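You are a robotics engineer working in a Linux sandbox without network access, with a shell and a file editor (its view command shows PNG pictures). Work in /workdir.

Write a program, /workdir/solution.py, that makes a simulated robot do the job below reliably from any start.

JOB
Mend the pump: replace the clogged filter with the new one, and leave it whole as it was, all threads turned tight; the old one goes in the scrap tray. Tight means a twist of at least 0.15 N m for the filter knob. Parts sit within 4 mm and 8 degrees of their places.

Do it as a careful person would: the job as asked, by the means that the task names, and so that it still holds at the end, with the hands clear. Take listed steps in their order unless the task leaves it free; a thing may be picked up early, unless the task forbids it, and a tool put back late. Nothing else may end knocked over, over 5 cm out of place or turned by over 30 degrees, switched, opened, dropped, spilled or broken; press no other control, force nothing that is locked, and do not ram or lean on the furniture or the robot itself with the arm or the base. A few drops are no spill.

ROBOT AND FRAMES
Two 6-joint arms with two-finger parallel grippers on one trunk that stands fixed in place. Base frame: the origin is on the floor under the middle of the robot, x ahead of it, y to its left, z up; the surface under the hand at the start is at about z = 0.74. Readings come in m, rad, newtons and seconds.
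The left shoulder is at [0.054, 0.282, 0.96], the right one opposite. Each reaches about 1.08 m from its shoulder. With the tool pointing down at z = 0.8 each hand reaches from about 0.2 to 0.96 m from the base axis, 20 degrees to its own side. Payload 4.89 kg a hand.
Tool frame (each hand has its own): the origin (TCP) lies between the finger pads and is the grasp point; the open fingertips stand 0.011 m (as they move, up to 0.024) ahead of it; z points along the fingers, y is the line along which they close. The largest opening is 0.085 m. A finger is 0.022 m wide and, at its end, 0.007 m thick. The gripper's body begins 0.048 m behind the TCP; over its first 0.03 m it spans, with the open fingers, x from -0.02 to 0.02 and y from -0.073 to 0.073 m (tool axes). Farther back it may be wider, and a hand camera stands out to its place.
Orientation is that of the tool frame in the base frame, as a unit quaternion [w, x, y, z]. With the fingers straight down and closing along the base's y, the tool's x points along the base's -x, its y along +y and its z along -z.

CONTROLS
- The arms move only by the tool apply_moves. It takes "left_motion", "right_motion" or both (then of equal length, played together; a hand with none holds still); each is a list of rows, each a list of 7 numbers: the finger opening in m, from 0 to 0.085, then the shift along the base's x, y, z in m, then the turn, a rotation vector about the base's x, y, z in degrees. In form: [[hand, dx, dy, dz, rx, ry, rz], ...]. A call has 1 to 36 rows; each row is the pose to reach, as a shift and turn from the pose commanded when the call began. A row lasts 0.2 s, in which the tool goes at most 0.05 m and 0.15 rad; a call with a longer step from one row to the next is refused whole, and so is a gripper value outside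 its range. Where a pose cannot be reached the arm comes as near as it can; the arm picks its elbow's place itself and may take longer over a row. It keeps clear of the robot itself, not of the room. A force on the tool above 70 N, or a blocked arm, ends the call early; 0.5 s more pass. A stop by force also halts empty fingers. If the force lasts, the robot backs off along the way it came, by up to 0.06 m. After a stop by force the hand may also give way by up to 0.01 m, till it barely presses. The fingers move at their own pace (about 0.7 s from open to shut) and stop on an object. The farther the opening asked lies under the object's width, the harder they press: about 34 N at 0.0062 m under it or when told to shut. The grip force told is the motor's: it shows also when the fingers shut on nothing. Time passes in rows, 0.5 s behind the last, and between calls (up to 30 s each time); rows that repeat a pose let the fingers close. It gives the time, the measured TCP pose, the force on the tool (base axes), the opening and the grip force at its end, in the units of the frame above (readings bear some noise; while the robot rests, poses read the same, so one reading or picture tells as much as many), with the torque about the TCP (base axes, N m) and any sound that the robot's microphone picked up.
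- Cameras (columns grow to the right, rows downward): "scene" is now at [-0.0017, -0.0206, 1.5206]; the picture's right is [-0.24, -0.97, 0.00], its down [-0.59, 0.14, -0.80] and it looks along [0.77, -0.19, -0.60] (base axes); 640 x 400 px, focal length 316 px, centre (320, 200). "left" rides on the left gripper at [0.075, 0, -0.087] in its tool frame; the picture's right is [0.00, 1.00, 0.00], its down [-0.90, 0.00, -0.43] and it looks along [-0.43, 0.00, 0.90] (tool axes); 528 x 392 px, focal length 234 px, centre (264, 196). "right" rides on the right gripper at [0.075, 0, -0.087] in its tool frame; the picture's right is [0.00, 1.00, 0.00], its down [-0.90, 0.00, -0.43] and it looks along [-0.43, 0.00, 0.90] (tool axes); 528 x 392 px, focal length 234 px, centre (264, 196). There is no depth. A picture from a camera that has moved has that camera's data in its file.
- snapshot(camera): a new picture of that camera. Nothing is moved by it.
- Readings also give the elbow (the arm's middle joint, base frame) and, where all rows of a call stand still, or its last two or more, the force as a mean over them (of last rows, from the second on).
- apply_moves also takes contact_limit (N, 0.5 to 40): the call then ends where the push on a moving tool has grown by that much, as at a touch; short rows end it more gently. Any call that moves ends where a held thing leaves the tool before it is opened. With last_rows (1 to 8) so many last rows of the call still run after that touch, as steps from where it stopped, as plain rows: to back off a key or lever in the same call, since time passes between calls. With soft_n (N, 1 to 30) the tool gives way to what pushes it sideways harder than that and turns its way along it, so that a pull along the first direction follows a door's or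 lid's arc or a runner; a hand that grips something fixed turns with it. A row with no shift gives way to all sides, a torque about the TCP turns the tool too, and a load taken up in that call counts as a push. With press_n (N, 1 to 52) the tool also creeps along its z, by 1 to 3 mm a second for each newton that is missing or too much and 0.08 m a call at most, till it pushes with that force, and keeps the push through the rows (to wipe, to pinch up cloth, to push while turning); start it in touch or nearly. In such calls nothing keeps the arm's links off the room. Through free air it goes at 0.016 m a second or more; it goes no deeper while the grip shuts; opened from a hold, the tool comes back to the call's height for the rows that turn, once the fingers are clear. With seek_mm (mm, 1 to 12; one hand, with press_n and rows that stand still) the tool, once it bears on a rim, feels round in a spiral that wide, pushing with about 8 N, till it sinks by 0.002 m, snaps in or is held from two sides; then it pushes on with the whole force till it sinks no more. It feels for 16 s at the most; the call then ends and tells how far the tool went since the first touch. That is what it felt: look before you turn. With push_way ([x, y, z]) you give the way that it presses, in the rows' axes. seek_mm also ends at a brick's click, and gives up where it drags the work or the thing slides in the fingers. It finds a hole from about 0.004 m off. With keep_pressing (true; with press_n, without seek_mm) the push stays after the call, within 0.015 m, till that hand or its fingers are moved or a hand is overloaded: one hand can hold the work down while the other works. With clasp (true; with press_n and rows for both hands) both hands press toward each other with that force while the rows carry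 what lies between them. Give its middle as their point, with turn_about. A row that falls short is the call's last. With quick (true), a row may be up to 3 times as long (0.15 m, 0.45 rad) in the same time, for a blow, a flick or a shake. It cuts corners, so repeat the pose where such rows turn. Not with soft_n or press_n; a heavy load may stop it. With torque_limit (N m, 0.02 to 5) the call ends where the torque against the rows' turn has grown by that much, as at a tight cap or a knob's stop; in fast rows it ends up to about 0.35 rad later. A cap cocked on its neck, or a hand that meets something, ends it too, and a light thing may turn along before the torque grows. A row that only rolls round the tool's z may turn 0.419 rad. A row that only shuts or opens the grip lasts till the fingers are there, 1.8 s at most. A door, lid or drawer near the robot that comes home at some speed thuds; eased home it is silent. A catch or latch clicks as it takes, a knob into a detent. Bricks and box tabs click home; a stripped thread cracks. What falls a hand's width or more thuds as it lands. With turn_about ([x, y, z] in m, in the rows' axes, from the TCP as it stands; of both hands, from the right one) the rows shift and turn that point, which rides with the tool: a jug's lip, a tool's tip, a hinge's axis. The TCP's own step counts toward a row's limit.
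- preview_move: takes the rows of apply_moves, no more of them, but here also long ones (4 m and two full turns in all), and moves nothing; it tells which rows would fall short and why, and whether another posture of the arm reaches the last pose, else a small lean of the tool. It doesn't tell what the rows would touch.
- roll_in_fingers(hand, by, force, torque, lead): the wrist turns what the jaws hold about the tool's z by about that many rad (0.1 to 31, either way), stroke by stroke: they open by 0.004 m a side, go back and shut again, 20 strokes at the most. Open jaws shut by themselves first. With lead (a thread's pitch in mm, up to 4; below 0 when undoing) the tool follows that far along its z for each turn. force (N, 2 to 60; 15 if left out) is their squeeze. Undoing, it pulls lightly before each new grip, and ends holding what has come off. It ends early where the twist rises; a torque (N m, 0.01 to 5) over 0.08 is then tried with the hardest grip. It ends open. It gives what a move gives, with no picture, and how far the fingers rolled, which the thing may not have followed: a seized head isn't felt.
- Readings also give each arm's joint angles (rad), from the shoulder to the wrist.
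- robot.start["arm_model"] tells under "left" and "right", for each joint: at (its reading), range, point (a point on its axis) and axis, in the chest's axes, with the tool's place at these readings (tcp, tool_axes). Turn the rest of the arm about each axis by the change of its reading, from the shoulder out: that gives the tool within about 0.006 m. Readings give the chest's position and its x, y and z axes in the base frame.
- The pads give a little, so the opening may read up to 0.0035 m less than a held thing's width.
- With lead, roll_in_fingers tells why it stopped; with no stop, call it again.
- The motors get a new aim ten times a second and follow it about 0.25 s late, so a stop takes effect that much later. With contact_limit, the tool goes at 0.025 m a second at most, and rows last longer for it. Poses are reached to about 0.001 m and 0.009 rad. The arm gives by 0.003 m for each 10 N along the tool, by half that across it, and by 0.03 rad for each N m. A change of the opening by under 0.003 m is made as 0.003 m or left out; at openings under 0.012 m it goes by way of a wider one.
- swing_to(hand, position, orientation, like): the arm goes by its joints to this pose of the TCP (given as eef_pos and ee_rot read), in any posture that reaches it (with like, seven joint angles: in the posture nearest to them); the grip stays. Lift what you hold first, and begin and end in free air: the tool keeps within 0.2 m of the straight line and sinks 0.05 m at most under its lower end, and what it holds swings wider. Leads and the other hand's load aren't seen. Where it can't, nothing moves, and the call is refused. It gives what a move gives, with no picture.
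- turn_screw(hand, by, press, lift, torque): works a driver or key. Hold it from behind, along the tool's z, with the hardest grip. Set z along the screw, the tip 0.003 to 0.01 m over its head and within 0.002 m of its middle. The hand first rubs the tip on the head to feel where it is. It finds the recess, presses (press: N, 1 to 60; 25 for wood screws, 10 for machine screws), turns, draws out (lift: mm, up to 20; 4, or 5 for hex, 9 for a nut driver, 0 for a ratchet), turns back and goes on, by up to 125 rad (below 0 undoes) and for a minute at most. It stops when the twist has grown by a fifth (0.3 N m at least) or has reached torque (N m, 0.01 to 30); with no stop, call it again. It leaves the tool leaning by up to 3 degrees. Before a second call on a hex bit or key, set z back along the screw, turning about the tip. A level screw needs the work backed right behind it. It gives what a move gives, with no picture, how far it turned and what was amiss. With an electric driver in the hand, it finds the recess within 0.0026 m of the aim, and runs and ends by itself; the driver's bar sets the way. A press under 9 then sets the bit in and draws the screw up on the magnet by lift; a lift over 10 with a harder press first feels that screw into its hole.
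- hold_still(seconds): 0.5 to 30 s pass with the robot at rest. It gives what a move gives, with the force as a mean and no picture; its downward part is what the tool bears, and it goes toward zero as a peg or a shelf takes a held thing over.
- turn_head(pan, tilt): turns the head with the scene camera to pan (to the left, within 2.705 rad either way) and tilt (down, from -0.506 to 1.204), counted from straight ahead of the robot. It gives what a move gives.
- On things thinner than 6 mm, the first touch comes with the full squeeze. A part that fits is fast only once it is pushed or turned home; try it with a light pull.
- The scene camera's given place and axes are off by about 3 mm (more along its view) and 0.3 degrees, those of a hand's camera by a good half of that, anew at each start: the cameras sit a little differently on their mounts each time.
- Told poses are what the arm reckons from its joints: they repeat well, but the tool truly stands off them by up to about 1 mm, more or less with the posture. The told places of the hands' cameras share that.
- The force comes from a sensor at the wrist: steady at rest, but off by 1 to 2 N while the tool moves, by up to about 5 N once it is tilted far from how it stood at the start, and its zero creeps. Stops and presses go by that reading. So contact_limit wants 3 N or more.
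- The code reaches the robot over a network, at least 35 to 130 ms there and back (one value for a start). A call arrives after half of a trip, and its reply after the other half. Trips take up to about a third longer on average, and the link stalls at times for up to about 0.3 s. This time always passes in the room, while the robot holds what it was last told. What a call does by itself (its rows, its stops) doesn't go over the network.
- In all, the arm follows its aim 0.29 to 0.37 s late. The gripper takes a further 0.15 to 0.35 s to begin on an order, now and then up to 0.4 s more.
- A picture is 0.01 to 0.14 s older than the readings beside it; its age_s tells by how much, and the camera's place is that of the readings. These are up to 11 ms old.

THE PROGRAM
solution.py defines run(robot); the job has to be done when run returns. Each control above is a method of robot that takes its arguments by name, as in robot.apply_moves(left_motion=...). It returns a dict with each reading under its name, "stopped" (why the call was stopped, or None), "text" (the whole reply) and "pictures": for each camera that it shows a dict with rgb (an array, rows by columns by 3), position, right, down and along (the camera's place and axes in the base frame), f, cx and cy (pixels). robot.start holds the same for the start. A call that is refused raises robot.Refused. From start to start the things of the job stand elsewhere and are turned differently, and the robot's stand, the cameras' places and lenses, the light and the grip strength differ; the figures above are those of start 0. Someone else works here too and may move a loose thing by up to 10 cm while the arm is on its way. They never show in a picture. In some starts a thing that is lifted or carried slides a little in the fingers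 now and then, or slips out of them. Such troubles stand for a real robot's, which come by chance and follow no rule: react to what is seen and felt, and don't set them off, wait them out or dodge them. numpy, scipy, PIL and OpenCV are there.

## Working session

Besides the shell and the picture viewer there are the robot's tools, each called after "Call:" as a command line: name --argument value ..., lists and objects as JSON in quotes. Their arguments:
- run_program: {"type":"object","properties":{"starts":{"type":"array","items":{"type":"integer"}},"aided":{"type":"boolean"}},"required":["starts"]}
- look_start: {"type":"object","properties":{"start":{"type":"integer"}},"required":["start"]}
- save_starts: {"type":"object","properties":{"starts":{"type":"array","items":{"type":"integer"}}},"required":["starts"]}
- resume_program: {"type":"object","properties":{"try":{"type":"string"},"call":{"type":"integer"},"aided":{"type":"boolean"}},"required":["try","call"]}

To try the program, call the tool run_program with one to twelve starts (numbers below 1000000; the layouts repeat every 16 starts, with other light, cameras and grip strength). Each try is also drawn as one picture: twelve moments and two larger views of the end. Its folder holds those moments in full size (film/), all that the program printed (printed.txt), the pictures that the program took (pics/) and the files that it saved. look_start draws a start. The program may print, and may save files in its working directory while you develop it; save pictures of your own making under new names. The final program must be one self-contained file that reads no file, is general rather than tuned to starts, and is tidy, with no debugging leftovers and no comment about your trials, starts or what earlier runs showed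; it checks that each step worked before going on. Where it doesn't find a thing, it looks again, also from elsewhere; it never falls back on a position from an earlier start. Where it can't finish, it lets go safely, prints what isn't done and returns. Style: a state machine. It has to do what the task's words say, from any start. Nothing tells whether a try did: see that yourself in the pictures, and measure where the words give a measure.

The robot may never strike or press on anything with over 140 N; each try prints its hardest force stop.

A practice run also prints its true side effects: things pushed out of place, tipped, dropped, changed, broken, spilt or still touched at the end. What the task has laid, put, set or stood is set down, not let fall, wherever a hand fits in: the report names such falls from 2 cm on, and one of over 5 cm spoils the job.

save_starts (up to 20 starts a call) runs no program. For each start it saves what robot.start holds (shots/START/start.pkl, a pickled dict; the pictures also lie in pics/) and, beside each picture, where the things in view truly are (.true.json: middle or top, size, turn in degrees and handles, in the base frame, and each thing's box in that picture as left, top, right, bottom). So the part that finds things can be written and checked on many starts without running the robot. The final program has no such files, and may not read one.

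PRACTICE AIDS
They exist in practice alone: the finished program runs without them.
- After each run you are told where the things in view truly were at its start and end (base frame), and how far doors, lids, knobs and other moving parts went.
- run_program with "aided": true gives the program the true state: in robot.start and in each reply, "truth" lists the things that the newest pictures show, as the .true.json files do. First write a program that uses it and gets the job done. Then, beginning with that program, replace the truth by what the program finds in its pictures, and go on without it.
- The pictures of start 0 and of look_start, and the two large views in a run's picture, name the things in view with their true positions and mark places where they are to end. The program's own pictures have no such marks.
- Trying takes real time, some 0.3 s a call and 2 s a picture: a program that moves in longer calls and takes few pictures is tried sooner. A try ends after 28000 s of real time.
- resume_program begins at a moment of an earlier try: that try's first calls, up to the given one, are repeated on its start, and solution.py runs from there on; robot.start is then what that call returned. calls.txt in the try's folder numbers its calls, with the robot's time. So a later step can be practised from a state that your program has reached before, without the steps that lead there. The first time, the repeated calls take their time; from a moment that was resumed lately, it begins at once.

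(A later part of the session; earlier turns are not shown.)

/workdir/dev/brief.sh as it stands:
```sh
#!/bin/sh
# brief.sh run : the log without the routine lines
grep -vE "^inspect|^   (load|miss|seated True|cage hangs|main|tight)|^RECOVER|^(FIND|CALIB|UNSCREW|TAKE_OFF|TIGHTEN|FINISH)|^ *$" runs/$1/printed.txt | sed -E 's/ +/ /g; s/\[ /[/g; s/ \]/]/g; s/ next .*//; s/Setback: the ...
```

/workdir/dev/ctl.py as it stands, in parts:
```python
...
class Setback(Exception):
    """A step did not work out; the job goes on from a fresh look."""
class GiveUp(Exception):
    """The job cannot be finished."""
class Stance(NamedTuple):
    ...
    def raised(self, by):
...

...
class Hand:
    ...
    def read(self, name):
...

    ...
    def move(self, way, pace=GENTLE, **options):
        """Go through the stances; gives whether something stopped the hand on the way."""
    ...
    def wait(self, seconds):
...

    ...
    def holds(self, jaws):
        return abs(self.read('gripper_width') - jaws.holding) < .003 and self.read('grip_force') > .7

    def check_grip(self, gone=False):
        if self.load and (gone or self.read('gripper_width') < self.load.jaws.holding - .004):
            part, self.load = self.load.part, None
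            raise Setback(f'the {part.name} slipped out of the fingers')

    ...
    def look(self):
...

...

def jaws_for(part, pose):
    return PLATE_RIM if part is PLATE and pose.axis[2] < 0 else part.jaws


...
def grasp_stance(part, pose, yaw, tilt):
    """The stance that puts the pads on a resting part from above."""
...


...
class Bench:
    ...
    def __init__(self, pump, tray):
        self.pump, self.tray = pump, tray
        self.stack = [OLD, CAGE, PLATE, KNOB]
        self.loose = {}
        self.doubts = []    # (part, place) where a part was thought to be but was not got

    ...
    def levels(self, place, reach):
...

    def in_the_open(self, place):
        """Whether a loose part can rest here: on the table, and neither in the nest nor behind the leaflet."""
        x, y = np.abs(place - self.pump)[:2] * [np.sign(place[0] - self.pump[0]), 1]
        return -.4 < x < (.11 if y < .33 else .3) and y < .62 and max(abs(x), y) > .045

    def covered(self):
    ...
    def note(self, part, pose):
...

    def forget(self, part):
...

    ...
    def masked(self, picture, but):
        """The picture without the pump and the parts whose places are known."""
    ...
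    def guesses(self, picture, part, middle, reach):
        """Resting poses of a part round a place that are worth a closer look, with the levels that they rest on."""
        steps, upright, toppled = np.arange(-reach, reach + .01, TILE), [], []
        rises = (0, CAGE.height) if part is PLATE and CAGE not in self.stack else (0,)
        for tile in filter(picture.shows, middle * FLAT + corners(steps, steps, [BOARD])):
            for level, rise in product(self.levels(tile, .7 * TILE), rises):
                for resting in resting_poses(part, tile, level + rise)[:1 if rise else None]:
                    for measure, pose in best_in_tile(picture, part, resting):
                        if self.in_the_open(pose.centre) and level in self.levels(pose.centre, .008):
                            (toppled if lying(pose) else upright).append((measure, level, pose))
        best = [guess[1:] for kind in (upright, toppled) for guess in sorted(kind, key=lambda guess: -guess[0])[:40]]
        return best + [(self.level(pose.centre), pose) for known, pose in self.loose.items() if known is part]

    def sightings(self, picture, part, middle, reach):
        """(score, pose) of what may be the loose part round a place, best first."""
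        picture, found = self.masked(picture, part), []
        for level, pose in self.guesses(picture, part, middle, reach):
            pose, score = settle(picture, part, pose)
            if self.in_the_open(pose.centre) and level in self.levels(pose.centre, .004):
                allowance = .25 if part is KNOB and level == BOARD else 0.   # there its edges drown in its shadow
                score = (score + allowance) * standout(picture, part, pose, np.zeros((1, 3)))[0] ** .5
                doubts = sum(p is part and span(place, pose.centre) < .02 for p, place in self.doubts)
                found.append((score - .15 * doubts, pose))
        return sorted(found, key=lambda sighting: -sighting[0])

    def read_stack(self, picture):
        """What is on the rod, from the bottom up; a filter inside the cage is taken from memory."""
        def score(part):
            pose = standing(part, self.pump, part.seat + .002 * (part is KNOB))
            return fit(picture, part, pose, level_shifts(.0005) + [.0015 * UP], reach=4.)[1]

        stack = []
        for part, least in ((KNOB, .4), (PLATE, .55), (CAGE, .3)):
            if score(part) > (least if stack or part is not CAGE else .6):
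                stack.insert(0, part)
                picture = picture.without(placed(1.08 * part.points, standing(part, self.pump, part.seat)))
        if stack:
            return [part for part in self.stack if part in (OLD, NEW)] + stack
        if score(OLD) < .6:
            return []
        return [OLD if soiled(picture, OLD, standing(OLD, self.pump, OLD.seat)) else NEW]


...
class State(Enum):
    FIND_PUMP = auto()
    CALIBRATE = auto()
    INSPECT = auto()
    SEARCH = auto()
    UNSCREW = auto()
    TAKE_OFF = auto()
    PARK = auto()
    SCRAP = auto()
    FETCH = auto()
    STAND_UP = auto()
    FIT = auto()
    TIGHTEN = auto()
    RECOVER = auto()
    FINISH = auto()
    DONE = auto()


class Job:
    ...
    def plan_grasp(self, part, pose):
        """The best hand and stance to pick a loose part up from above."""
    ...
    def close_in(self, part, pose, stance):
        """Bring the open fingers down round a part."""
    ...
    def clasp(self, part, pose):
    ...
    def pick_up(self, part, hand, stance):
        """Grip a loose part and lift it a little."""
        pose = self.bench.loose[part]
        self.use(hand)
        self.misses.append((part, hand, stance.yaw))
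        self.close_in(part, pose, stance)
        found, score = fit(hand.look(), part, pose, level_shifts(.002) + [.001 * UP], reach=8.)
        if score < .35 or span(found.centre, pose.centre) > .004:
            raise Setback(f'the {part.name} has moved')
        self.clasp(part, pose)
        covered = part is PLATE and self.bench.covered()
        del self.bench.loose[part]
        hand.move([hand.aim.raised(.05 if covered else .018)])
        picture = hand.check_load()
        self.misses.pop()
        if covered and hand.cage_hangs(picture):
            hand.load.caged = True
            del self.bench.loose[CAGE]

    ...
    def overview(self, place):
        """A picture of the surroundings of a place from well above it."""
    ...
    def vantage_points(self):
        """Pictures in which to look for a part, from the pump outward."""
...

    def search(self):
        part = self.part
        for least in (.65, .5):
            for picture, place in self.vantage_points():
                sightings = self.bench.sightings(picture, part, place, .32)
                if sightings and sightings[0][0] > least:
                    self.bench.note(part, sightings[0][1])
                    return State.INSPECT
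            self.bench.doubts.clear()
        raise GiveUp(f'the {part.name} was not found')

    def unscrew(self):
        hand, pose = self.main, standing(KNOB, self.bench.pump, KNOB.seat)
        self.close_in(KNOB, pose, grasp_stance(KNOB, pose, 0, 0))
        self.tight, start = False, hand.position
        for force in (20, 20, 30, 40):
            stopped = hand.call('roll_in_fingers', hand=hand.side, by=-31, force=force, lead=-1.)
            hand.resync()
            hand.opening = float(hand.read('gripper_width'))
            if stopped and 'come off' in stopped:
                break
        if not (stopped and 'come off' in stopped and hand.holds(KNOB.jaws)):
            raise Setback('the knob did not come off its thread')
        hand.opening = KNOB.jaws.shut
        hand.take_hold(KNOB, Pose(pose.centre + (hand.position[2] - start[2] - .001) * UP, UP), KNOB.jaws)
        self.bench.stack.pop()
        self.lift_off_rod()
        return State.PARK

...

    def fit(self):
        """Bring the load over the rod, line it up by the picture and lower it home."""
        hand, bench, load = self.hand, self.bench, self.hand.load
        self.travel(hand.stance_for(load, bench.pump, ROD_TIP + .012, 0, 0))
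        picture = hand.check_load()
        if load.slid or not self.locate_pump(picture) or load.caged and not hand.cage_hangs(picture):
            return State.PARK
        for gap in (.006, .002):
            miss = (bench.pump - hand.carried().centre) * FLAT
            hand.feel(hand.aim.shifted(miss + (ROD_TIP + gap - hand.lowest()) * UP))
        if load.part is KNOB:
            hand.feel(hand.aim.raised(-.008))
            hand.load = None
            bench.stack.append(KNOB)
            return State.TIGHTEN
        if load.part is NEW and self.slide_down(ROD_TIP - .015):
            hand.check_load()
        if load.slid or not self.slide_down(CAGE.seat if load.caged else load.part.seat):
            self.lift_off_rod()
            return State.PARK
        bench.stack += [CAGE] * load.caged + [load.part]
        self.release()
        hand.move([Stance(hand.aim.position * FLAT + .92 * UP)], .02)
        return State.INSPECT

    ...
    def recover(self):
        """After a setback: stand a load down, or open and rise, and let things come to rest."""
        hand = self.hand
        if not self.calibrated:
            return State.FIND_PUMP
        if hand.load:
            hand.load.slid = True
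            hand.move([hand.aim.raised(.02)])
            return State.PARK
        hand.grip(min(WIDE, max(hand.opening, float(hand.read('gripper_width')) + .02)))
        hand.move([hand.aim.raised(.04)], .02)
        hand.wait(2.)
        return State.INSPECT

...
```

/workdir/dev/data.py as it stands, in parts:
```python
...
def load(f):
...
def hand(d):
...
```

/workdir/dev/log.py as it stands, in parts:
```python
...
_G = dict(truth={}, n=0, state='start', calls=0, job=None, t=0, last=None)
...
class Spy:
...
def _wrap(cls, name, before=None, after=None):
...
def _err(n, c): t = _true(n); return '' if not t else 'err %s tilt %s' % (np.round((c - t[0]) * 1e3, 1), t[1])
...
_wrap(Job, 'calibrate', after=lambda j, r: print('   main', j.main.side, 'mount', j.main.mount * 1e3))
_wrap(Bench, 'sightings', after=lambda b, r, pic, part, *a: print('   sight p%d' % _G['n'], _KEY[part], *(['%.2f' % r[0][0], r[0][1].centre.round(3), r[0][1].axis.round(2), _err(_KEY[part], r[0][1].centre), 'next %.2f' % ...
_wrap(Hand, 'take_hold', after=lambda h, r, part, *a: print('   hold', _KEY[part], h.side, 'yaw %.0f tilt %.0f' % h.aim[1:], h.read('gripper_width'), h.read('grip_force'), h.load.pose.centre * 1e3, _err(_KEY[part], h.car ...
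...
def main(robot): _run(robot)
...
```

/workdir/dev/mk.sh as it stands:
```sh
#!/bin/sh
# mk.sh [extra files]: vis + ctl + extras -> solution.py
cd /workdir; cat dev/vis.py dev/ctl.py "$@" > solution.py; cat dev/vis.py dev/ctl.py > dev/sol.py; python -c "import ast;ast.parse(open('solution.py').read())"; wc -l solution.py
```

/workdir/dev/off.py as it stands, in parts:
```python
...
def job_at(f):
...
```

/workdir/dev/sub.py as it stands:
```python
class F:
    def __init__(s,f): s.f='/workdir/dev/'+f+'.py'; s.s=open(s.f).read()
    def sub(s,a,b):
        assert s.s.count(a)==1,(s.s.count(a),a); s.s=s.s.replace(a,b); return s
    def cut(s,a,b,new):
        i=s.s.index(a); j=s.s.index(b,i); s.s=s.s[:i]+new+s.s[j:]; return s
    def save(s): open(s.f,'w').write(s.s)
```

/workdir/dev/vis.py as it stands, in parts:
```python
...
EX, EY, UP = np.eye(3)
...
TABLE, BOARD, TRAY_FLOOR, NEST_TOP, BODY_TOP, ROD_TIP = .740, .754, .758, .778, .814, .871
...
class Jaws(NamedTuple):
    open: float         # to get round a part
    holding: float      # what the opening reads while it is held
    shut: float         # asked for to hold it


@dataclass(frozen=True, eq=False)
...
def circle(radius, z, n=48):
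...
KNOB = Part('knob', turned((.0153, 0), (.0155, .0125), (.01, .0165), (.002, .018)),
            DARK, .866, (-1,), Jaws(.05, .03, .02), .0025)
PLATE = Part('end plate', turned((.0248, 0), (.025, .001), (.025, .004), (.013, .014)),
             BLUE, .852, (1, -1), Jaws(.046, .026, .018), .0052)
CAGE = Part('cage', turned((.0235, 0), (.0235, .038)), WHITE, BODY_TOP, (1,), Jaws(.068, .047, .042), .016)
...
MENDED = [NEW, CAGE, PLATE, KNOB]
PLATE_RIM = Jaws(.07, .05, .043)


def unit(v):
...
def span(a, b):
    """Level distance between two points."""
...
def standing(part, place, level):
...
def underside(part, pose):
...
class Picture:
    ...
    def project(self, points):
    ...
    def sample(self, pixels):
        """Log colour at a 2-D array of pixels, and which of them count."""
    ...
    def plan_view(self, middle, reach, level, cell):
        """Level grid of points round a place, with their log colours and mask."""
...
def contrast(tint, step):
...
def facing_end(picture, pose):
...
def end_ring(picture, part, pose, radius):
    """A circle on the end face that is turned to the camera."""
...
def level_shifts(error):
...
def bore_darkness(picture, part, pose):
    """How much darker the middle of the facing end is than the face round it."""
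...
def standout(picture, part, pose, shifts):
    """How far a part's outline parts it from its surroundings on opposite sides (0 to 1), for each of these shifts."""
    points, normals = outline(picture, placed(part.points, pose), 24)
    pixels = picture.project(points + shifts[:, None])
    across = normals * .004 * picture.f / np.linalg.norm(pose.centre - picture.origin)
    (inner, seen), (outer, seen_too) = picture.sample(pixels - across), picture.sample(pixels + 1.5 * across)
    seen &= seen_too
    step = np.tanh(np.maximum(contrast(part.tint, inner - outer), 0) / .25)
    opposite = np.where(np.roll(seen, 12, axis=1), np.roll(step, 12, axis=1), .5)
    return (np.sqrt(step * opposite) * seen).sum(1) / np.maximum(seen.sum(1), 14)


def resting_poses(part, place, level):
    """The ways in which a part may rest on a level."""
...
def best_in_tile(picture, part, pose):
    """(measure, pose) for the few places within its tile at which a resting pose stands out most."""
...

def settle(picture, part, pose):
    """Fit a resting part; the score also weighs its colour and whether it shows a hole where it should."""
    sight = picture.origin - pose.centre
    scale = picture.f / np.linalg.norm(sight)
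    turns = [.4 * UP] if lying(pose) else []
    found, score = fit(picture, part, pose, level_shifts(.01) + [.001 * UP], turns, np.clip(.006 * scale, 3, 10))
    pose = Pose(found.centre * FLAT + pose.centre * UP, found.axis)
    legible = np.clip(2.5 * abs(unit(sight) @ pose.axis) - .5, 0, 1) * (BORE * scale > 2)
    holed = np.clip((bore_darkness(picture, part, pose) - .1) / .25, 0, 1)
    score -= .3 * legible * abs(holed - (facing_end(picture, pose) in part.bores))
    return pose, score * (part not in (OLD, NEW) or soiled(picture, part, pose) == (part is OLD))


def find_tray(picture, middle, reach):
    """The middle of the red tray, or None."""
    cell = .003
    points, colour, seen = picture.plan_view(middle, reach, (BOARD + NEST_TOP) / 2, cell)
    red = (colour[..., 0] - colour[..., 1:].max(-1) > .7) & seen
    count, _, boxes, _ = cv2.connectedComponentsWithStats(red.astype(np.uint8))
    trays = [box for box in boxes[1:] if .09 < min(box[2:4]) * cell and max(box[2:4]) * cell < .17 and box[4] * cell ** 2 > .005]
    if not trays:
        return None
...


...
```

View /tmp/a.png

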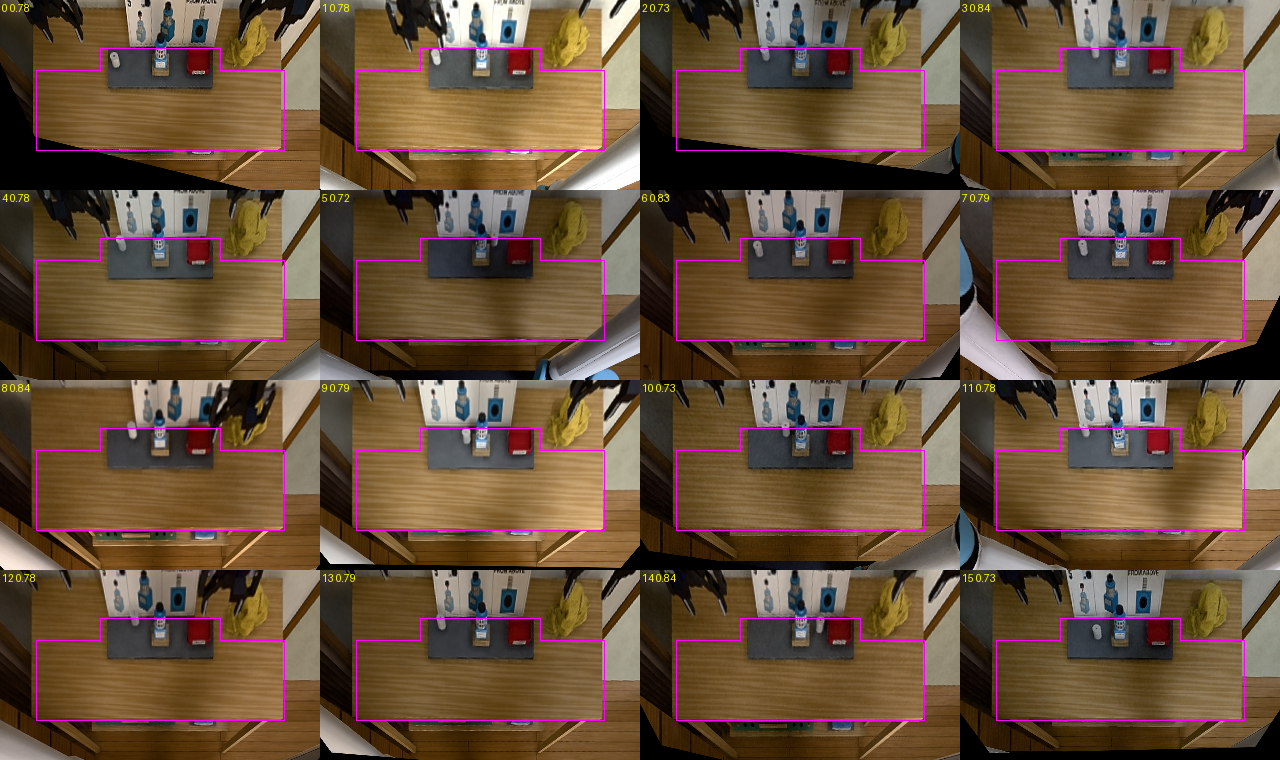

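```bash
cd /workdir && cat > /tmp/ed.py <<'E'
import sys; sys.path.insert(0,'/workdir/dev')
from sub import F
F('vis').sub('''    shut: float         # asked for to hold it
''','''    shut: float         # asked for to hold it
    play: float = .003  # by which that reading may differ
''').sub('''PLATE_RIM = Jaws(.07, .05, .043)
''','''PLATE_RIM = Jaws(.07, .05, .043)
KNOB_ANYHOW = Jaws(.062, .0245, .012, .0095)
''').sub('''    (inner, seen), (outer, seen_too) = picture.sample(pixels - across), picture.sample(pixels + 1.5 * across)
    seen &= seen_too
    step = np.tanh(np.maximum(contrast(part.tint, inner - outer), 0) / .25)
''','''    (inner, rim, outer), seen = zip(*(picture.sample(pixels + k * across) for k in (-1, -.4, 1.5)))
    seen = np.all(seen, axis=0)
    step = np.maximum(contrast(part.tint, inner - outer), contrast(part.tint, rim - outer) * (part is CAGE))
    step = np.tanh(np.maximum(step, 0) / .25)
''').sub('''def settle(picture, part, pose):
    """Fit a resting part; the score also weighs its colour and whether it shows a hole where it should."""''','''def looks_bored(picture, part, pose):
    """How much (0 to 1) the facing end looks like a face with a bore; the cage's other end is open."""
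    if part is not CAGE:
        return np.clip((bore_darkness(picture, part, pose) - .1) / .25, 0, 1)
    colour, seen = picture.sample(picture.project(np.array([end_ring(picture, part, pose, r) for r in (.009, .013, .018)])))
    return np.clip((.24 - colour[seen][:, 2].std()) / .12, 0, 1) if seen.any() else .5


def settle(picture, part, pose):
    """Fit a resting part; the score also weighs its colour and whether it shows a bore where it should."""''').sub('''    holed = np.clip((bore_darkness(picture, part, pose) - .1) / .25, 0, 1)
    score -= .3 * legible * abs(holed - (facing_end(picture, pose) in part.bores))
''','''    score -= .3 * legible * abs(looks_bored(picture, part, pose) - (facing_end(picture, pose) in part.bores))
''').sub('''def find_tray(''','''def new_knobs(picture, before, middle, reach):
    """Points over the board, and how much each looks like the middle of a knob that an earlier picture lacks."""
    cell, level = .001, BOARD + .6 * KNOB.height
    (points, now, seen), (_, then, seen_then) = (p.plan_view(middle, reach, level, cell) for p in (picture, before))
    seen = cv2.erode((seen & seen_then).astype(np.uint8), np.ones((3, 3)))
    change = cv2.GaussianBlur(np.mean(then - now, axis=-1), (0, 0), 1.)
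    slopes = np.stack(np.gradient(change), -1) * seen[..., None]
    rim = np.mean([np.roll(np.minimum(abs(slopes @ way), .1), np.rint(-way * KNOB.radius / cell).astype(int), (0, 1))
                   for way in circle(1, 0, 32)[:, :2]], axis=0)
    return points, rim * cv2.GaussianBlur(np.clip(change, 0, .5) * seen, (0, 0), .012 / cell)


def find_tray(''').save()
F('ctl').sub('''        return abs(self.read('gripper_width') - jaws.holding) < .003 and''','''        return abs(self.read('gripper_width') - jaws.holding) < jaws.play and''').sub('''< self.load.jaws.holding - .004):''','''< self.load.jaws.holding - self.load.jaws.play - .001):''').sub('''def jaws_for(part, pose):
    return''','''def hidden(part, pose):
    """Whether this is the knob on the board: both are dark, so it cannot be seen how it lies there."""
    return part is KNOB and abs(underside(part, pose) - BOARD) < .002


def jaws_for(part, pose):
    if hidden(part, pose):
        return KNOB_ANYHOW
    return''').sub('''        self.doubts = []''','''        self.before = None  # the board from above, while the knob was still on the pump
        self.doubts = []''').sub('''        """Whether a loose part can rest here: on the table, and neither in the nest nor behind the leaflet."""
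        x, y = np.abs(place - self.pump)[:2] * [np.sign(place[0] - self.pump[0]), 1]
        return -.4 < x < (.11 if y < .33 else .3) and y < .62 and max(abs(x), y) > .045
''','''        """Whether a loose part can rest here: on the clear part of the table or on the board, but not in the nest."""
        x, y, _ = place - self.pump
        return -.4 < x < (.11 if -.3 < y < .45 else 0) and .045 < max(abs(x), abs(y)) < .58
''').sub('''                for resting in resting_poses(part, tile, level + rise)[:1 if rise else None]:
                    for measure, pose in best_in_tile(picture, part, resting):''','''                for resting in resting_poses(part, tile, level + rise)[:1 if rise else None]:
                    for measure, pose in () if hidden(part, resting) else best_in_tile(picture, part, resting):''').sub('''        best = [guess[1:] for kind in (upright, toppled) for guess in sorted(kind, key=lambda guess: -guess[0])[:40]]
        return best + [(self.level(pose.centre), pose) for known, pose in self.loose.items() if known is part]
''','''        return [guess[1:] for kind in (upright, toppled) for guess in sorted(kind, key=lambda guess: -guess[0])[:40]]

    def doubt(self, part, points):
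        """How often a part was sought in vain at these points."""
        return sum(np.linalg.norm((points - place)[..., :2], axis=-1) < .02 for p, place in self.doubts if p is part)
''').cut('''        picture, found = self.masked(picture, part), []''','''    def read_stack''','''        picture, known, found = self.masked(picture, part), self.loose.get(part), []
        for level, pose in self.guesses(picture, part, middle, reach) + ([(self.level(known.centre), known)] if known else []):
            pose, score = settle(picture, part, pose)
            if self.in_the_open(pose.centre) and level in self.levels(pose.centre, .004):
                score *= standout(picture, part, pose, np.zeros((1, 3)))[0] ** .5
                expected = known and span(known.centre, pose.centre) < .02 and known.axis @ pose.axis > .9
                found.append((score + .1 * bool(expected) - .15 * self.doubt(part, pose.centre), pose))
        return sorted(found, key=lambda sighting: -sighting[0])

    def hidden_knob(self, picture):
        """The knob's place on the board, by what has changed there since it was on the pump; None if nothing has."""
        points, likeness = new_knobs(self.masked(picture, KNOB), self.before, self.pump, .29)
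        x, y, _ = np.abs(points - self.pump).transpose(2, 0, 1)
        free = (x < .1) & (y < .265) & (np.maximum(x, y) > .054) & (np.abs(points - self.tray)[..., :2].max(-1) > .064)
        likeness *= free * .75 ** self.doubt(KNOB, points)
        best = np.unravel_index(likeness.argmax(), likeness.shape)
        return standing(KNOB, points[best], BOARD) if likeness[best] > .006 else None

''').sub('''    STAND_UP = auto()
''','''    STAND_UP = auto()
    RESCUE = auto()
''').cut('''    def search(self):''','''    def unscrew''','''    def search(self):
        bench, part = self.bench, self.part
        for least in (.65, .5):
            for picture, place in self.vantage_points():
                pose = next((pose for score, pose in bench.sightings(picture, part, place, .32) if score > least), None)
                if pose is None and part is KNOB and bench.before and span(place, bench.pump) < .01:
                    pose = bench.hidden_knob(picture)
                if pose:
                    bench.note(part, pose)
                    return State.RESCUE if hidden(part, pose) else State.INSPECT
            bench.doubts.clear()
        raise GiveUp(f'the {part.name} was not found')

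''').sub('''        hand, pose = self.main, standing(KNOB, self.bench.pump, KNOB.seat)
        self.close_in(KNOB, pose, grasp_stance(KNOB, pose, 0, 0))
        self.tight, start''','''        hand, pose = self.main, standing(KNOB, self.bench.pump, KNOB.seat)
        self.bench.before = self.bench.before or self.bench.masked(self.overview(self.bench.pump), KNOB)
        self.close_in(KNOB, pose, grasp_stance(KNOB, pose, 0, 0))
        self.tight, start''').sub('''    def fit(self):''','''    def rescue(self):
        """Pick the knob off the board however it lies, to put it on the table where it can be made out."""
        self.pick_up(KNOB, *self.plan_grasp(KNOB, self.bench.loose[KNOB]))
        return State.PARK

    def fit(self):''').cut('''        self.close_in(part, pose, stance)
        found, score''','''        covered = part is PLATE''','''        try:
            self.close_in(part, pose, stance)
            found, score = fit(hand.look(), part, pose, level_shifts(.002) + [.001 * UP], reach=8.)
            if not hidden(part, pose) and (score < .35 or span(found.centre, pose.centre) > .004):
                raise Setback(f'the {part.name} has moved')
            self.clasp(part, pose)
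        except Setback:
            self.bench.forget(part)
            raise
''').sub('''        hand.move([hand.aim.raised(.04)], .02)
        hand.wait(2.)''','''        hand.move([hand.aim.raised(.06)], .02)
        hand.wait(2.)''').save()
E
python /tmp/ed.py && dev/mk.sh dev/log.py && time python /tmp/t11.py | grep -v "knob_lost\b" | tail -16; cat > /tmp/t12.py <<'E'
import sys; sys.path.insert(0,'/workdir/dev')
from off import *
import glob
for r,ns in ((37,(23,36,45,47,51,55,56,60,64,65,74,77,83,107)),(35,(17,54)),(36,(22,))):
  for n in ns:
    job,d,pic=job_at(glob.glob('/workdir/runs/021_start%d/%03d_*.pkl'%(r,n))[0]); b=job.bench; k=b.loose.pop(CAGE,None); t=d['t']['cage']
    s=b.sightings(pic,CAGE,k.centre if k else np.array(t['centre'])+[.05,.03,0],.16)
    print(d['name'],t['tilt'],'%.2f'%s[0][0],s[0][1].axis.round(1),((s[0][1].centre-t['centre'])*1e3).round(0),'next %.2f'%max([v for v,q in s if q.axis@s[0][1].axis<.9 or span(q.centre,s[0][1].centre)>.01]+[0]))
E
python /tmp/t12.py
```

```text
1434 solution.py
012_start14/012_knob_lost2 knob 0.88 next 0.70 [ 1.2  1.5  0.0] [ 0.0  0.0 -1.0] 180
012_start14/013_knob_lost3 knob 0.86 next 0.69 [ 1.1  1.6  0.0] [ 0.0  0.0 -1.0] 180
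012_start2/010_knob_lost_survey knob 0.96 next 0.83 [ 0.3  0.4  0.5] [ 1.0 -0.2  0.0] 85
012_start2/012_knob_lost2 knob 0.86 next 0.78 [ 0.7 -0.0  0.5] [ 1.0 -0.2  0.0] 85
012_start2/013_knob_lost3 knob 0.74 next 0.73 [ 0.5 -0.0  0.5] [ 1.0 -0.2  0.0] 85
008_start14/017_plate_lost2 plate 0.84 next 0.44 [ 0.1  1.1  0.0] [ 0.0  0.0 -1.0] 180
012_start6/017_plate_lost2 plate 0.01 next 0.01 [ 59.0  31.4 -98.0] [ 0.0  0.0 -1.0] 0
('new', '001_survey') 16 [ 0.97  0.16  0.23  0.12  1.12] [ 1.08  0.50  0.42  1.57  1.38]
('new', 'new_near') 13 [ 0.84  0.42  0.00  0.04  0.54] [ 1.09  0.85  0.51  2.84  0.77]
('knob', 'knob_parked') 14 [ 0.89  0.39  0.07  0.19  0.65] [ 1.00  0.47  0.21  0.94  0.83]
('knob', 'knob_near') 14 [ 0.16  0.02  0.09  0.21  0.56] [ 1.00  0.47  0.28  1.65  0.84]
('plate', 'plate_near') 12 [ 1.04  0.27  0.01  0.30  0.16] [ 1.09  0.82  0.13  1.17  0.40]
('plate', 'plate_lost2') 1 [ 0.84  0.40  0.14  1.14  0.23] [ 0.84  0.40  0.14  1.14  0.23]
('cage', 'cage_near') 8 [ 1.02  0.39  0.31  0.04  0.87] [ 1.05  0.40  0.47  1.22  1.04]
('old', 'old_parked') 12 [ 1.05  0.58  0.27  0.30  0.73] [ 1.08  0.70  0.49  2.62  1.03]
('old', 'end2') 12 [ 1.01  0.40  0.41  0.46  0.80] [ 1.06  0.46  0.53  2.99  0.91]
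021_start37/023_search 90 0.87 [-0.8 -0.5  0. ] [-1.  1. -1.] next 0.82
021_start37/036_fetch 90 0.93 [-0.9 -0.5  0. ] [ 0.  1. -1.] next 0.73
021_start37/045_search 0 0.77 [0. 0. 1.] [ -64.   11. -142.] next 0.77
021_start37/047_fetch 0 0.97 [ 0.  0. -1.] [ -63.   11. -142.] next 0.67
021_start37/051_fetch 180 0.94 [ 0.  0. -1.] [-0. -0.  0.] next 0.64
021_start37/055_fetch 90 0.75 [-0.9  0.5  0. ] [-0.  0. -1.] next 0.58
021_start37/056_fetch 90 0.79 [-0.9  0.5  0. ] [-1. -0. -1.] next 0.60
021_start37/060_fetch 180 0.96 [ 0.  0. -1.] [-0. -0.  0.] next 0.67
021_start37/064_fetch 90 0.78 [-0.9  0.5  0. ] [0. 1. 0.] next 0.59
021_start37/065_fetch 90 0.70 [-0.9  0.5  0. ] [0. 1. 0.] next 0.52
021_start37/074_fetch 90 0.74 [-0.9  0.5  0. ] [-0.  1. -1.] next 0.57
021_start37/077_search 90 0.76 [-0.9  0.5  0. ] [-1.  1. -1.] next 0.61
021_start37/083_fetch 90 0.76 [-0.9  0.5  0. ] [ 0.  1. -1.] next 0.58
021_start37/107_fetch 90 0.76 [-0.9  0.5  0. ] [ 0.  1. -1.] next 0.58
021_start35/017_search 180 0.96 [ 0.  0. -1.] [0. 1. 0.] next 0.66
021_start35/054_fetch 180 0.92 [ 0.  0. -1.] [-0.  1.  0.] next 0.63
021_start36/022_search 0 0.92 [0. 0. 1.] [-0.  1.  0.] next 0.62
real	1m28.087s
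user	1m26.912s
sys	0m0.154s
```

```bash
cd /workdir && python - <<'E'
import sys; sys.path.insert(0,'/workdir/dev')
from sub import F
F('log').cut('''    try: main(Spy(robot))''','''; print(' ' * 1500)''','''    import contextlib
    with open('log.txt', 'w', buffering=1) as f, contextlib.redirect_stdout(f):
        try: main(Spy(robot))
        except Exception: print(traceback.format_exc())
        print('END t%.0f cpu %.0f' % (_G['t'], time.process_time() - t))
    text = open('log.txt').read(); print(text.count('Setback'), 'setbacks', text.count('DROP'), 'drops;', text.split('\\n')[-3][:60])''').sub('''; print(' ' * 1500)''','').sub('''_run = run''','''_wrap(Bench, 'hidden_knob', after=lambda b, r, pic: print('   hidden p%d' % _G['n'], r and (r.centre.round(3), _err('knob', r.centre))))
_run = run''').save()
E
sed -i 's#runs/$1/printed.txt#runs/$1/log.txt#' dev/brief.sh
cat > dev/d1.py <<'E'
DROPS = [('knob', 'park'), ('knob', 'fit'), ('knob', 'park'), ('knob', 'fit'), ('plate', 'park'), ('new', 'fit'), ('plate', 'fit')]
NDROPS, NEAR, FAR, SEED = 3, .015, .09, 0
E
dev/mk.sh dev/log.py dev/drill.py dev/d1.py
```

```text
1463 solution.py
```

Call:
run_program --starts '[34,35,37,38,39,40,41,42]' --aided true

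```text
start 34: the program ran to its end; ended at 720 s after 228 calls; force stops 0; side effects: none; picture: runs/022_start34/film.png
truly, at the start (base frame, m): new filter middle [0.784, 0.14, 0.771], turned -61.0 degrees; filter cage middle [0.731, -0.03, 0.833], turned -90.0 degrees; filter end plate middle [0.731, -0.03, 0.859], turned -90.0 degrees; filter knob middle [0.731, -0.03, 0.875], turned -90.0 degrees; clogged filter middle [0.731, -0.03, 0.831], turned -90.0 degrees; pump scrap top [0.751, -0.215, 0.758], turned -90.0 degrees
truly, at the end (base frame, m): new filter middle [0.731, -0.03, 0.831], turned -69.0 degrees; filter cage middle [0.731, -0.031, 0.833], turned -91.0 degrees; filter end plate middle [0.731, -0.03, 0.859], turned -24.0 degrees; filter knob middle [0.731, -0.03, 0.875], turned 88.0 degrees; clogged filter middle [0.755, -0.217, 0.775], turned -89.0 degrees; pump scrap top [0.751, -0.215, 0.758], turned -90.0 degrees
2 setbacks 2 drops; The pump is mended and the clogged filter is in the scrap tr

start 35: the program ran to its end; ended at 1062 s after 437 calls; force stops 0; side effects: none; picture: runs/022_start35/film.png
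truly, at the start (base frame, m): new filter middle [0.896, 0.093, 0.771], turned 16.0 degrees; filter cage middle [0.831, -0.03, 0.833], turned -90.0 degrees; filter end plate middle [0.831, -0.03, 0.859], turned -90.0 degrees; filter knob middle [0.831, -0.03, 0.875], turned -90.0 degrees; clogged filter middle [0.831, -0.03, 0.831], turned -90.0 degrees; pump scrap top [0.851, -0.215, 0.758], turned -90.0 degrees; bath water pump middle [0.845, -0.03, 0.812], turned -90.0 degrees
truly, at the end (base frame, m): new filter middle [0.832, -0.03, 0.831], turned 22.0 degrees; filter cage middle [0.766, 0.012, 0.773], turned -84.0 degrees; filter end plate middle [0.775, 0.057, 0.776], turned -95.0 degrees; filter knob middle [0.681, -0.03, 0.749], turned -90.0 degrees; clogged filter middle [0.854, -0.215, 0.775], turned -88.0 degrees; pump scrap top [0.851, -0.215, 0.758], turned -90.0 degrees
11 setbacks 1 drops; Giving up: too many setbacks. Not done: fitting the cage, fi

start 37: the program ran to its end; ended at 909 s after 392 calls; force stops 0; side effects: none; picture: runs/022_start37/film.png
truly, at the start (base frame, m): new filter middle [0.805, -0.094, 0.771], turned 103.0 degrees; filter cage middle [0.731, -0.03, 0.833], turned -90.0 degrees; filter end plate middle [0.731, -0.03, 0.859], turned -90.0 degrees; filter knob middle [0.731, -0.03, 0.875], turned -90.0 degrees; clogged filter middle [0.731, -0.03, 0.831], turned -90.0 degrees; pump scrap top [0.751, -0.215, 0.758], turned -90.0 degrees; scrap tray middle [0.751, -0.215, 0.765], turned -90.0 degrees; small yellow t-shirt middle [0.849, -0.451, 0.772], its own corners (two of the hem, then the upper outer ends) [[0.77, -0.456, 0.741], [0.842, -0.447, 0.741], [0.898, -0.549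, 0.741], [0.794, -0.374, 0.741]], the middle of its top edge [0.933, -0.473, 0.745], 20% lying open; bath water pump middle [0.745, -0.03, 0.812], turned -90.0 degrees
truly, at the end (base frame, m): new filter middle [0.73, -0.029, 0.831], turned -159.0 degrees; filter cage middle [0.731, -0.03, 0.833], turned -84.0 degrees; filter end plate middle [0.674, -0.042, 0.774], turned 32.0 degrees; filter knob middle [0.562, -0.022, 0.749], turned -130.0 degrees; clogged filter middle [0.754, -0.216, 0.775], turned -89.0 degrees; pump scrap top [0.751, -0.215, 0.758], turned -90.0 degrees
11 setbacks 2 drops; Giving up: too many setbacks. Not done: fitting the end plat

start 38: the program ran to its end; ended at 695 s after 252 calls; force stops 0; side effects: none; picture: runs/022_start38/film.png
truly, at the start (base frame, m): new filter middle [0.853, 0.223, 0.771], turned 165.0 degrees; filter cage middle [0.831, 0.02, 0.833], turned -90.0 degrees; filter end plate middle [0.831, 0.02, 0.859], turned -90.0 degrees; filter knob middle [0.831, 0.02, 0.875], turned -90.0 degrees; clogged filter middle [0.831, 0.02, 0.831], turned -90.0 degrees; pump scrap top [0.851, -0.165, 0.758], turned -90.0 degrees
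truly, at the end (base frame, m): new filter middle [0.831, 0.02, 0.831], turned 162.0 degrees; filter cage middle [0.831, 0.019, 0.833], turned -91.0 degrees; filter end plate middle [0.832, 0.02, 0.859], turned -77.0 degrees; filter knob middle [0.831, 0.02, 0.875], turned -45.0 degrees; clogged filter middle [0.854, -0.167, 0.775], turned -89.0 degrees; pump scrap top [0.851, -0.165, 0.758], turned -90.0 degrees
3 setbacks 3 drops; The pump is mended and the clogged filter is in the scrap tr

start 39: the program ran to its end; ended at 759 s after 256 calls; force stops 0; side effects: none; picture: runs/022_start39/film.png
truly, at the start (base frame, m): new filter middle [0.811, 0.199, 0.771], turned -117.0 degrees; filter cage middle [0.781, 0.02, 0.833], turned -90.0 degrees; filter end plate middle [0.781, 0.02, 0.859], turned -90.0 degrees; filter knob middle [0.781, 0.02, 0.875], turned -90.0 degrees; clogged filter middle [0.781, 0.02, 0.831], turned -90.0 degrees; pump scrap top [0.801, -0.165, 0.758], turned -90.0 degrees; scrap tray middle [0.801, -0.165, 0.765], turned -90.0 degrees
truly, at the end (base frame, m): new filter middle [0.78, 0.02, 0.831], turned -116.0 degrees; filter cage middle [0.781, 0.02, 0.833], turned -91.0 degrees; filter end plate middle [0.781, 0.02, 0.859], turned 131.0 degrees; filter knob middle [0.781, 0.02, 0.875], turned -38.0 degrees; clogged filter middle [0.803, -0.166, 0.775], turned -87.0 degrees; pump scrap top [0.801, -0.165, 0.758], turned -90.0 degrees
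3 setbacks 3 drops; The pump is mended and the clogged filter is in the scrap tr

start 40: the program ran to its end; ended at 848 s after 363 calls; force stops 0; side effects: pump plate on the floor; picture: runs/022_start40/film.png
truly, at the start (base frame, m): new filter middle [0.894, 0.153, 0.771], turned -143.0 degrees; filter cage middle [0.831, 0.02, 0.833], turned -90.0 degrees; filter end plate middle [0.831, 0.02, 0.859], turned -90.0 degrees; filter knob middle [0.831, 0.02, 0.875], turned -90.0 degrees; clogged filter middle [0.831, 0.02, 0.831], turned -90.0 degrees; pump scrap top [0.851, -0.165, 0.758], turned -90.0 degrees; scrap tray middle [0.851, -0.165, 0.765], turned -90.0 degrees
truly, at the end (base frame, m): new filter middle [0.83, 0.02, 0.831], turned -144.0 degrees; filter cage middle [0.665, 0.107, 0.759], turned -86.0 degrees; filter end plate middle [0.313, -0.036, 0.007], turned -55.0 degrees; filter knob middle [0.682, 0.021, 0.749], turned -90.0 degrees; clogged filter middle [0.855, -0.165, 0.775], turned -89.0 degrees; pump scrap top [0.851, -0.165, 0.758], turned -90.0 degrees
11 setbacks 1 drops; Giving up: too many setbacks. Not done: fitting the cage, fi

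start 41: the program ran to its end; ended at 840 s after 293 calls; force stops 0; side effects: none; picture: runs/022_start41/film.png
truly, at the start (base frame, m): new filter middle [0.819, 0.04, 0.771], turned 85.0 degrees; filter cage middle [0.781, -0.03, 0.833], turned -90.0 degrees; filter end plate middle [0.781, -0.03, 0.859], turned -90.0 degrees; filter knob middle [0.781, -0.03, 0.875], turned -90.0 degrees; clogged filter middle [0.781, -0.03, 0.831], turned -90.0 degrees; pump scrap top [0.801, -0.215, 0.758], turned -90.0 degrees; scrap tray middle [0.801, -0.215, 0.765], turned -90.0 degrees; bath water pump middle [0.795, -0.03, 0.812], turned -90.0 degrees; slate service board middle [0.781, -0.03, 0.759], turned -90.0 degrees
truly, at the end (base frame, m): new filter middle [0.782, -0.03, 0.831], turned -169.0 degrees; filter cage middle [0.781, -0.03, 0.833], turned -91.0 degrees; filter end plate middle [0.781, -0.03, 0.859], turned -27.0 degrees; filter knob middle [0.781, -0.03, 0.875], turned -103.0 degrees; clogged filter middle [0.806, -0.217, 0.775], turned -89.0 degrees; pump scrap top [0.801, -0.215, 0.758], turned -90.0 degrees
3 setbacks 3 drops; The pump is mended and the clogged filter is in the scrap tr

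start 42: the program ran to its end; ended at 645 s after 270 calls; force stops 0; side effects: pump plate on the floor; picture: runs/022_start42/film.png
truly, at the start (base frame, m): new filter middle [0.805, 0.042, 0.771], turned -112.0 degrees; filter cage middle [0.731, -0.03, 0.833], turned -90.0 degrees; filter end plate middle [0.731, -0.03, 0.859], turned -90.0 degrees; filter knob middle [0.731, -0.03, 0.875], turned -90.0 degrees; clogged filter middle [0.731, -0.03, 0.831], turned -90.0 degrees; pump scrap top [0.751, -0.215, 0.758], turned -90.0 degrees; scrap tray middle [0.751, -0.215, 0.765], turned -90.0 degrees; small yellow t-shirt middle [0.849, -0.451, 0.772], its own corners (two of the hem, then the upper outer ends) [[0.77, -0.456, 0.741], [0.842, -0.447, 0.741], [0.898, -0.549, 0.741], [0.794, -0.374, 0.741]], the middle of its top edge [0.933, -0.473, 0.745], 20% lying open; bath water pump middle [0.745, -0.03, 0.812], turned -90.0 degrees
truly, at the end (base frame, m): new filter middle [0.73, -0.03, 0.831], turned -22.0 degrees; filter cage middle [0.73, -0.029, 0.833], turned -101.0 degrees; filter knob middle [0.581, -0.03, 0.749], turned -1.0 degrees; clogged filter middle [0.754, -0.217, 0.775], turned -89.0 degrees; pump scrap top [0.751, -0.215, 0.758], turned -90.0 degrees
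4 setbacks 2 drops; Giving up: the end plate was not found. Not done: fitting th
```

```bash
cd /workdir; for s in 34 38 39 41; do dev/brief.sh 022_start$s | grep -E "DROP|hidden|RESCUE|STAND|!!" | tr '\n' ';' | cut -c1-700; echo; done; for s in 35 37; do echo == $s; dev/brief.sh 022_start$s | awk '/DROP \(.plate/{f=1} f' | grep -vE "^(SEARCH|FETCH|PARK|FIT)" | head -32 | cut -c1-105; done; for s in 40 42; do dev/brief.sh 022_start$s | grep DROP; done
```

```text
 DROP ('knob', 'park') [-0.071 -0. 0.879];!! knob slipped out of the fingers; DROP ('plate', 'fit') [-0.039 0.024 0.911];!! end plate slipped out of the fingers;

 DROP ('knob', 'park') [-0.086 -0. 0.864];!! knob slipped out of the fingers; hidden p14 (array([0.75 , 0.027, 0.763]), 'err [5.4 6.6 0.] tilt 0');RESCUE ; DROP ('knob', 'park') [-0.083 0.006 0.808];!! knob slipped out of the fingers; hidden p19 (array([0.751, 0.032, 0.763]), 'err [6.4 4.6 0.] tilt 0');RESCUE ; DROP ('plate', 'park') [-0.069 0.042 0.907];!! end plate slipped out of the fingers;

 DROP ('knob', 'park') [-0.079 -0.001 0.863];!! knob slipped out of the fingers; hidden p14 (array([0.709, 0.023, 0.763]), 'err [6.7 3.8 0.] tilt 0');RESCUE ; DROP ('knob', 'park') [-0.088 0.003 0.828];!! knob slipped out of the fingers; hidden p19 (array([0.696, 0.025, 0.763]), 'err [8.4 2.8 0.] tilt 0');RESCUE ; DROP ('plate', 'fit') [-0.049 0.03 0.911];!! end plate slipped out of the fingers;

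 DROP ('plate', 'park') [-0.03 0.018 0.946];!! end plate slipped out of the fingers;STAND_UP end plate; DROP ('plate', 'fit') [-0.043 -0.033 0.91];!! end plate slipped out of the fingers;STAND_UP end plate; DROP ('knob', 'fit') [-0.057 0. 0.907];!! knob slipped out of the fingers; hidden p76 (array([0.722, -0.03 , 0.763]), 'err [-1. -0.3 0.] tilt 0');RESCUE ;

== 35
 DROP ('plate', 'fit') [-0.064 0.039 0.929]
!! end plate slipped out of the fingers
 sight p41 cage 0.95 [0.766 0.013 0.773] [0. 0. 1.] err [-0. 0.8 0.] tilt 0
 sight p43 plate 0.34 [0.857 -0.216 0.765] [0. 0. 1.] err [81.6 -273.3 -11.] tilt 43
 sight p44 plate 0.38 [0.736 0.186 0.785] [0. 0. 1.] err [-39.1 129.4 9.] tilt 43
 sight p45 plate 0.52 [0.77 0.071 0.799] [0. 0. 1.] err [-4.7 14.5 23.] tilt 43
 sight p46 plate 0.43 [0.756 0.075 0.799] [0. 0. 1.] err [-18.9 17.8 23.] tilt 43
 sight p47 plate 0.29 [0.928 -0.227 0.785] [0. 0. 1.] err [153. -283.8 9.] tilt 43
 sight p48 plate 0.33 [0.906 -0.242 0.799] [0. 0. 1.] err [130.9 -299.4 23.] tilt 43
 sight p49 plate 0.28 [0.925 -0.199 0.785] [0. 0. 1.] err [150.1 -255.6 9.] tilt 43
 sight p50 plate 0.38 [0.735 0.186 0.785] [0. 0. 1.] err [-39.7 129. 9.] tilt 43
 sight p51 plate 0.52 [0.77 0.071 0.799] [0. 0. 1.] err [-4.8 14.5 23.] tilt 43
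 sight p53 plate 0.13 [0.765 0.048 0.799] [0. 0. 1.] err [-10.3 -8.5 23.] tilt 43
!! end plate is not where it was
 sight p55 plate 0.29 [0.926 -0.198 0.785] [0. 0. 1.] err [151.3 -254.8 9.] tilt 43
 sight p56 plate 0.37 [0.744 0.198 0.761] [0. 0. -1.] err [-31.2 140.8 -15.] tilt 43
 sight p57 plate 0.43 [0.777 0.048 0.761] [0. 0. 1.] err [2. -8.7 -15.] tilt 43
 sight p58 plate 0.38 [0.781 0.048 0.761] [0. 0. 1.] err [6.2 -9. -15.] tilt 43
 sight p59 plate 0.30 [0.919 -0.232 0.799] [0. 0. 1.] err [144.2 -289. 23.] tilt 43
 sight p60 plate 0.40 [0.901 -0.239 0.803] [0. 0. 1.] err [125.8 -295.9 27.] tilt 43
 sight p61 plate 0.32 [0.857 -0.216 0.765] [0. 0. 1.] err [81.7 -273.5 -11.] tilt 43
 sight p62 plate 0.39 [0.735 0.186 0.785] [0. 0. 1.] err [-39.6 129.4 9.] tilt 43
 sight p63 plate 0.54 [0.77 0.072 0.799] [0. 0. 1.] err [-5.1 14.9 23.] tilt 43
 sight p65 plate 0.12 [0.779 0.053 0.761] [0. 0. 1.] err [4.3 -4.4 -15.] tilt 43
!! end plate is not where it was
 sight p67 plate 0.25 [0.917 -0.187 0.799] [0. 0. 1.] err [142.2 -243.8 23.] tilt 43
 sight p68 plate 0.39 [0.735 0.187 0.785] [0. 0. 1.] err [-39.7 129.6 9.] tilt 43
 sight p69 plate 0.42 [0.777 0.048 0.761] [0. 0. 1.] err [2.1 -8.8 -15.] tilt 43
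 sight p70 plate 0.36 [0.778 0.052 0.761] [0. 0. -1.] err [2.6 -5.1 -15.] tilt 43
 sight p71 plate 0.32 [0.919 -0.232 0.799] [0. 0. 1.] err [143.9 -289.2 23.] tilt 43
 sight p72 plate 0.36 [0.923 -0.228 0.785] [0. 0. 1.] err [147.6 -284.5 9.] tilt 43
 sight p73 plate 0.27 [0.857 -0.216 0.765] [0. 0. 1.] err [82. -272.6 -11.] tilt 43
== 37
 DROP ('plate', 'park') [-0.03 0.018 0.946]
!! end plate slipped out of the fingers
 sight p20 plate 0.97 [0.553 -0.063 0.747] [0. 0. 1.] err [-1.1 0.4 0.] tilt 0
 hold cage right yaw 0 tilt 0 0.0468 22.2 [0.2473 0.174 -18.2004] err [-0.9 0.2 -0.] tilt 0
 hold old right yaw 0 tilt 0 0.0276 23.6 [0.8485 0.4911 -19.2986] err [-0.6 1.1 0.] tilt 0
SCRAP clogged filter
 sight p30 new 1.08 [0.805 -0.094 0.771] [0. 0. 1.] err [-0.5 0.2 0.] tilt 0
 hold new right yaw -90 tilt 0 0.0325 3.2 [-0.2775 -0.2263 -18.6994] err [-0.2 0.9 0.] tilt 0
 sight p39 new 1.07 [0.58 0.151 0.757] [0. 0. 1.] err [0. 0.2 0.] tilt 0
 hold new right yaw 0 tilt 0 0.0329 1.0 [-0.3617 -0.0709 -17.7008] err [-0.6 0.5 -0.] tilt 0
 sight p46 cage 0.97 [0.58 0.06 0.759] [0. 0. 1.] err [-0.2 0.4 0.] tilt 0
 hold cage right yaw 0 tilt 0 0.0468 25.0 [-0.0187 0.0826 -17.9986] err [-0.5 -0.2 0.] tilt 0
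 sight p52 plate 1.05 [0.554 -0.063 0.747] [0. 0. 1.] err [-0.2 0.2 0.] tilt 0
 hold plate right yaw 60 tilt 0 0.026 38.0 [-0.5679 0.3968 -21.6959] err [-0.3 0. 0.] tilt 0
 DROP ('plate', 'fit') [-0.059 -0.011 0.911]
!! end plate slipped out of the fingers
 sight p57 plate 0.51 [0.677 -0.042 0.761] [0. 0. -1.] err [3.1 0.4 -13.] tilt 36
 sight p58 plate 0.71 [0.673 -0.042 0.761] [0. 0. -1.] err [-1. 0.4 -13.] tilt 36
 sight p60 plate 0.65 [0.681 -0.042 0.761] [0. 0. 1.] err [7.2 0. -13.] tilt 36
!! end plate lies where no hand gets at it
 sight p62 plate 0.33 [0.677 -0.042 0.761] [0. 0. -1.] err [3. 0.4 -13.] tilt 36
 sight p63 plate 0.57 [0.673 -0.042 0.761] [0. 0. -1.] err [-0.7 0.2 -13.] tilt 36
 sight p64 plate 0.14 [0.792 -0.01 0.761] [0. 0. -1.] err [118.4 32.2 -13.] tilt 36
 sight p65 plate 0.19 [0.644 0.112 0.761] [0. 0. -1.] err [-30.1 153.8 -13.] tilt 36
 sight p66 plate 0.32 [0.755 -0.213 0.765] [0. 0. 1.] err [81.5 -171. -9.] tilt 36
 sight p67 plate 0.42 [0.674 -0.045 0.761] [0. 0. -1.] err [0.1 -3. -13.] tilt 36
 sight p68 plate 0.49 [0.677 -0.042 0.761] [0. 0. -1.] err [3.1 0.3 -13.] tilt 36
 sight p69 plate 0.71 [0.673 -0.041 0.761] [0. 0. -1.] err [-1.2 0.6 -13.] tilt 36
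 sight p71 plate 0.65 [0.681 -0.042 0.761] [0. 0. 1.] err [7.3 0.1 -13.] tilt 36
!! end plate lies where no hand gets at it
 sight p73 plate 0.34 [0.677 -0.041 0.761] [0. 0. -1.] err [3.2 0.6 -13.] tilt 36
 sight p74 plate 0.54 [0.673 -0.042 0.761] [0. 0. -1.] err [-1.2 0.5 -13.] tilt 36
 DROP ('plate', 'park') [-0.02 0.012 0.948]
 DROP ('knob', 'park') [-0.072 0. 0.879]
 DROP ('plate', 'fit') [-0.054 0.032 0.949]
```

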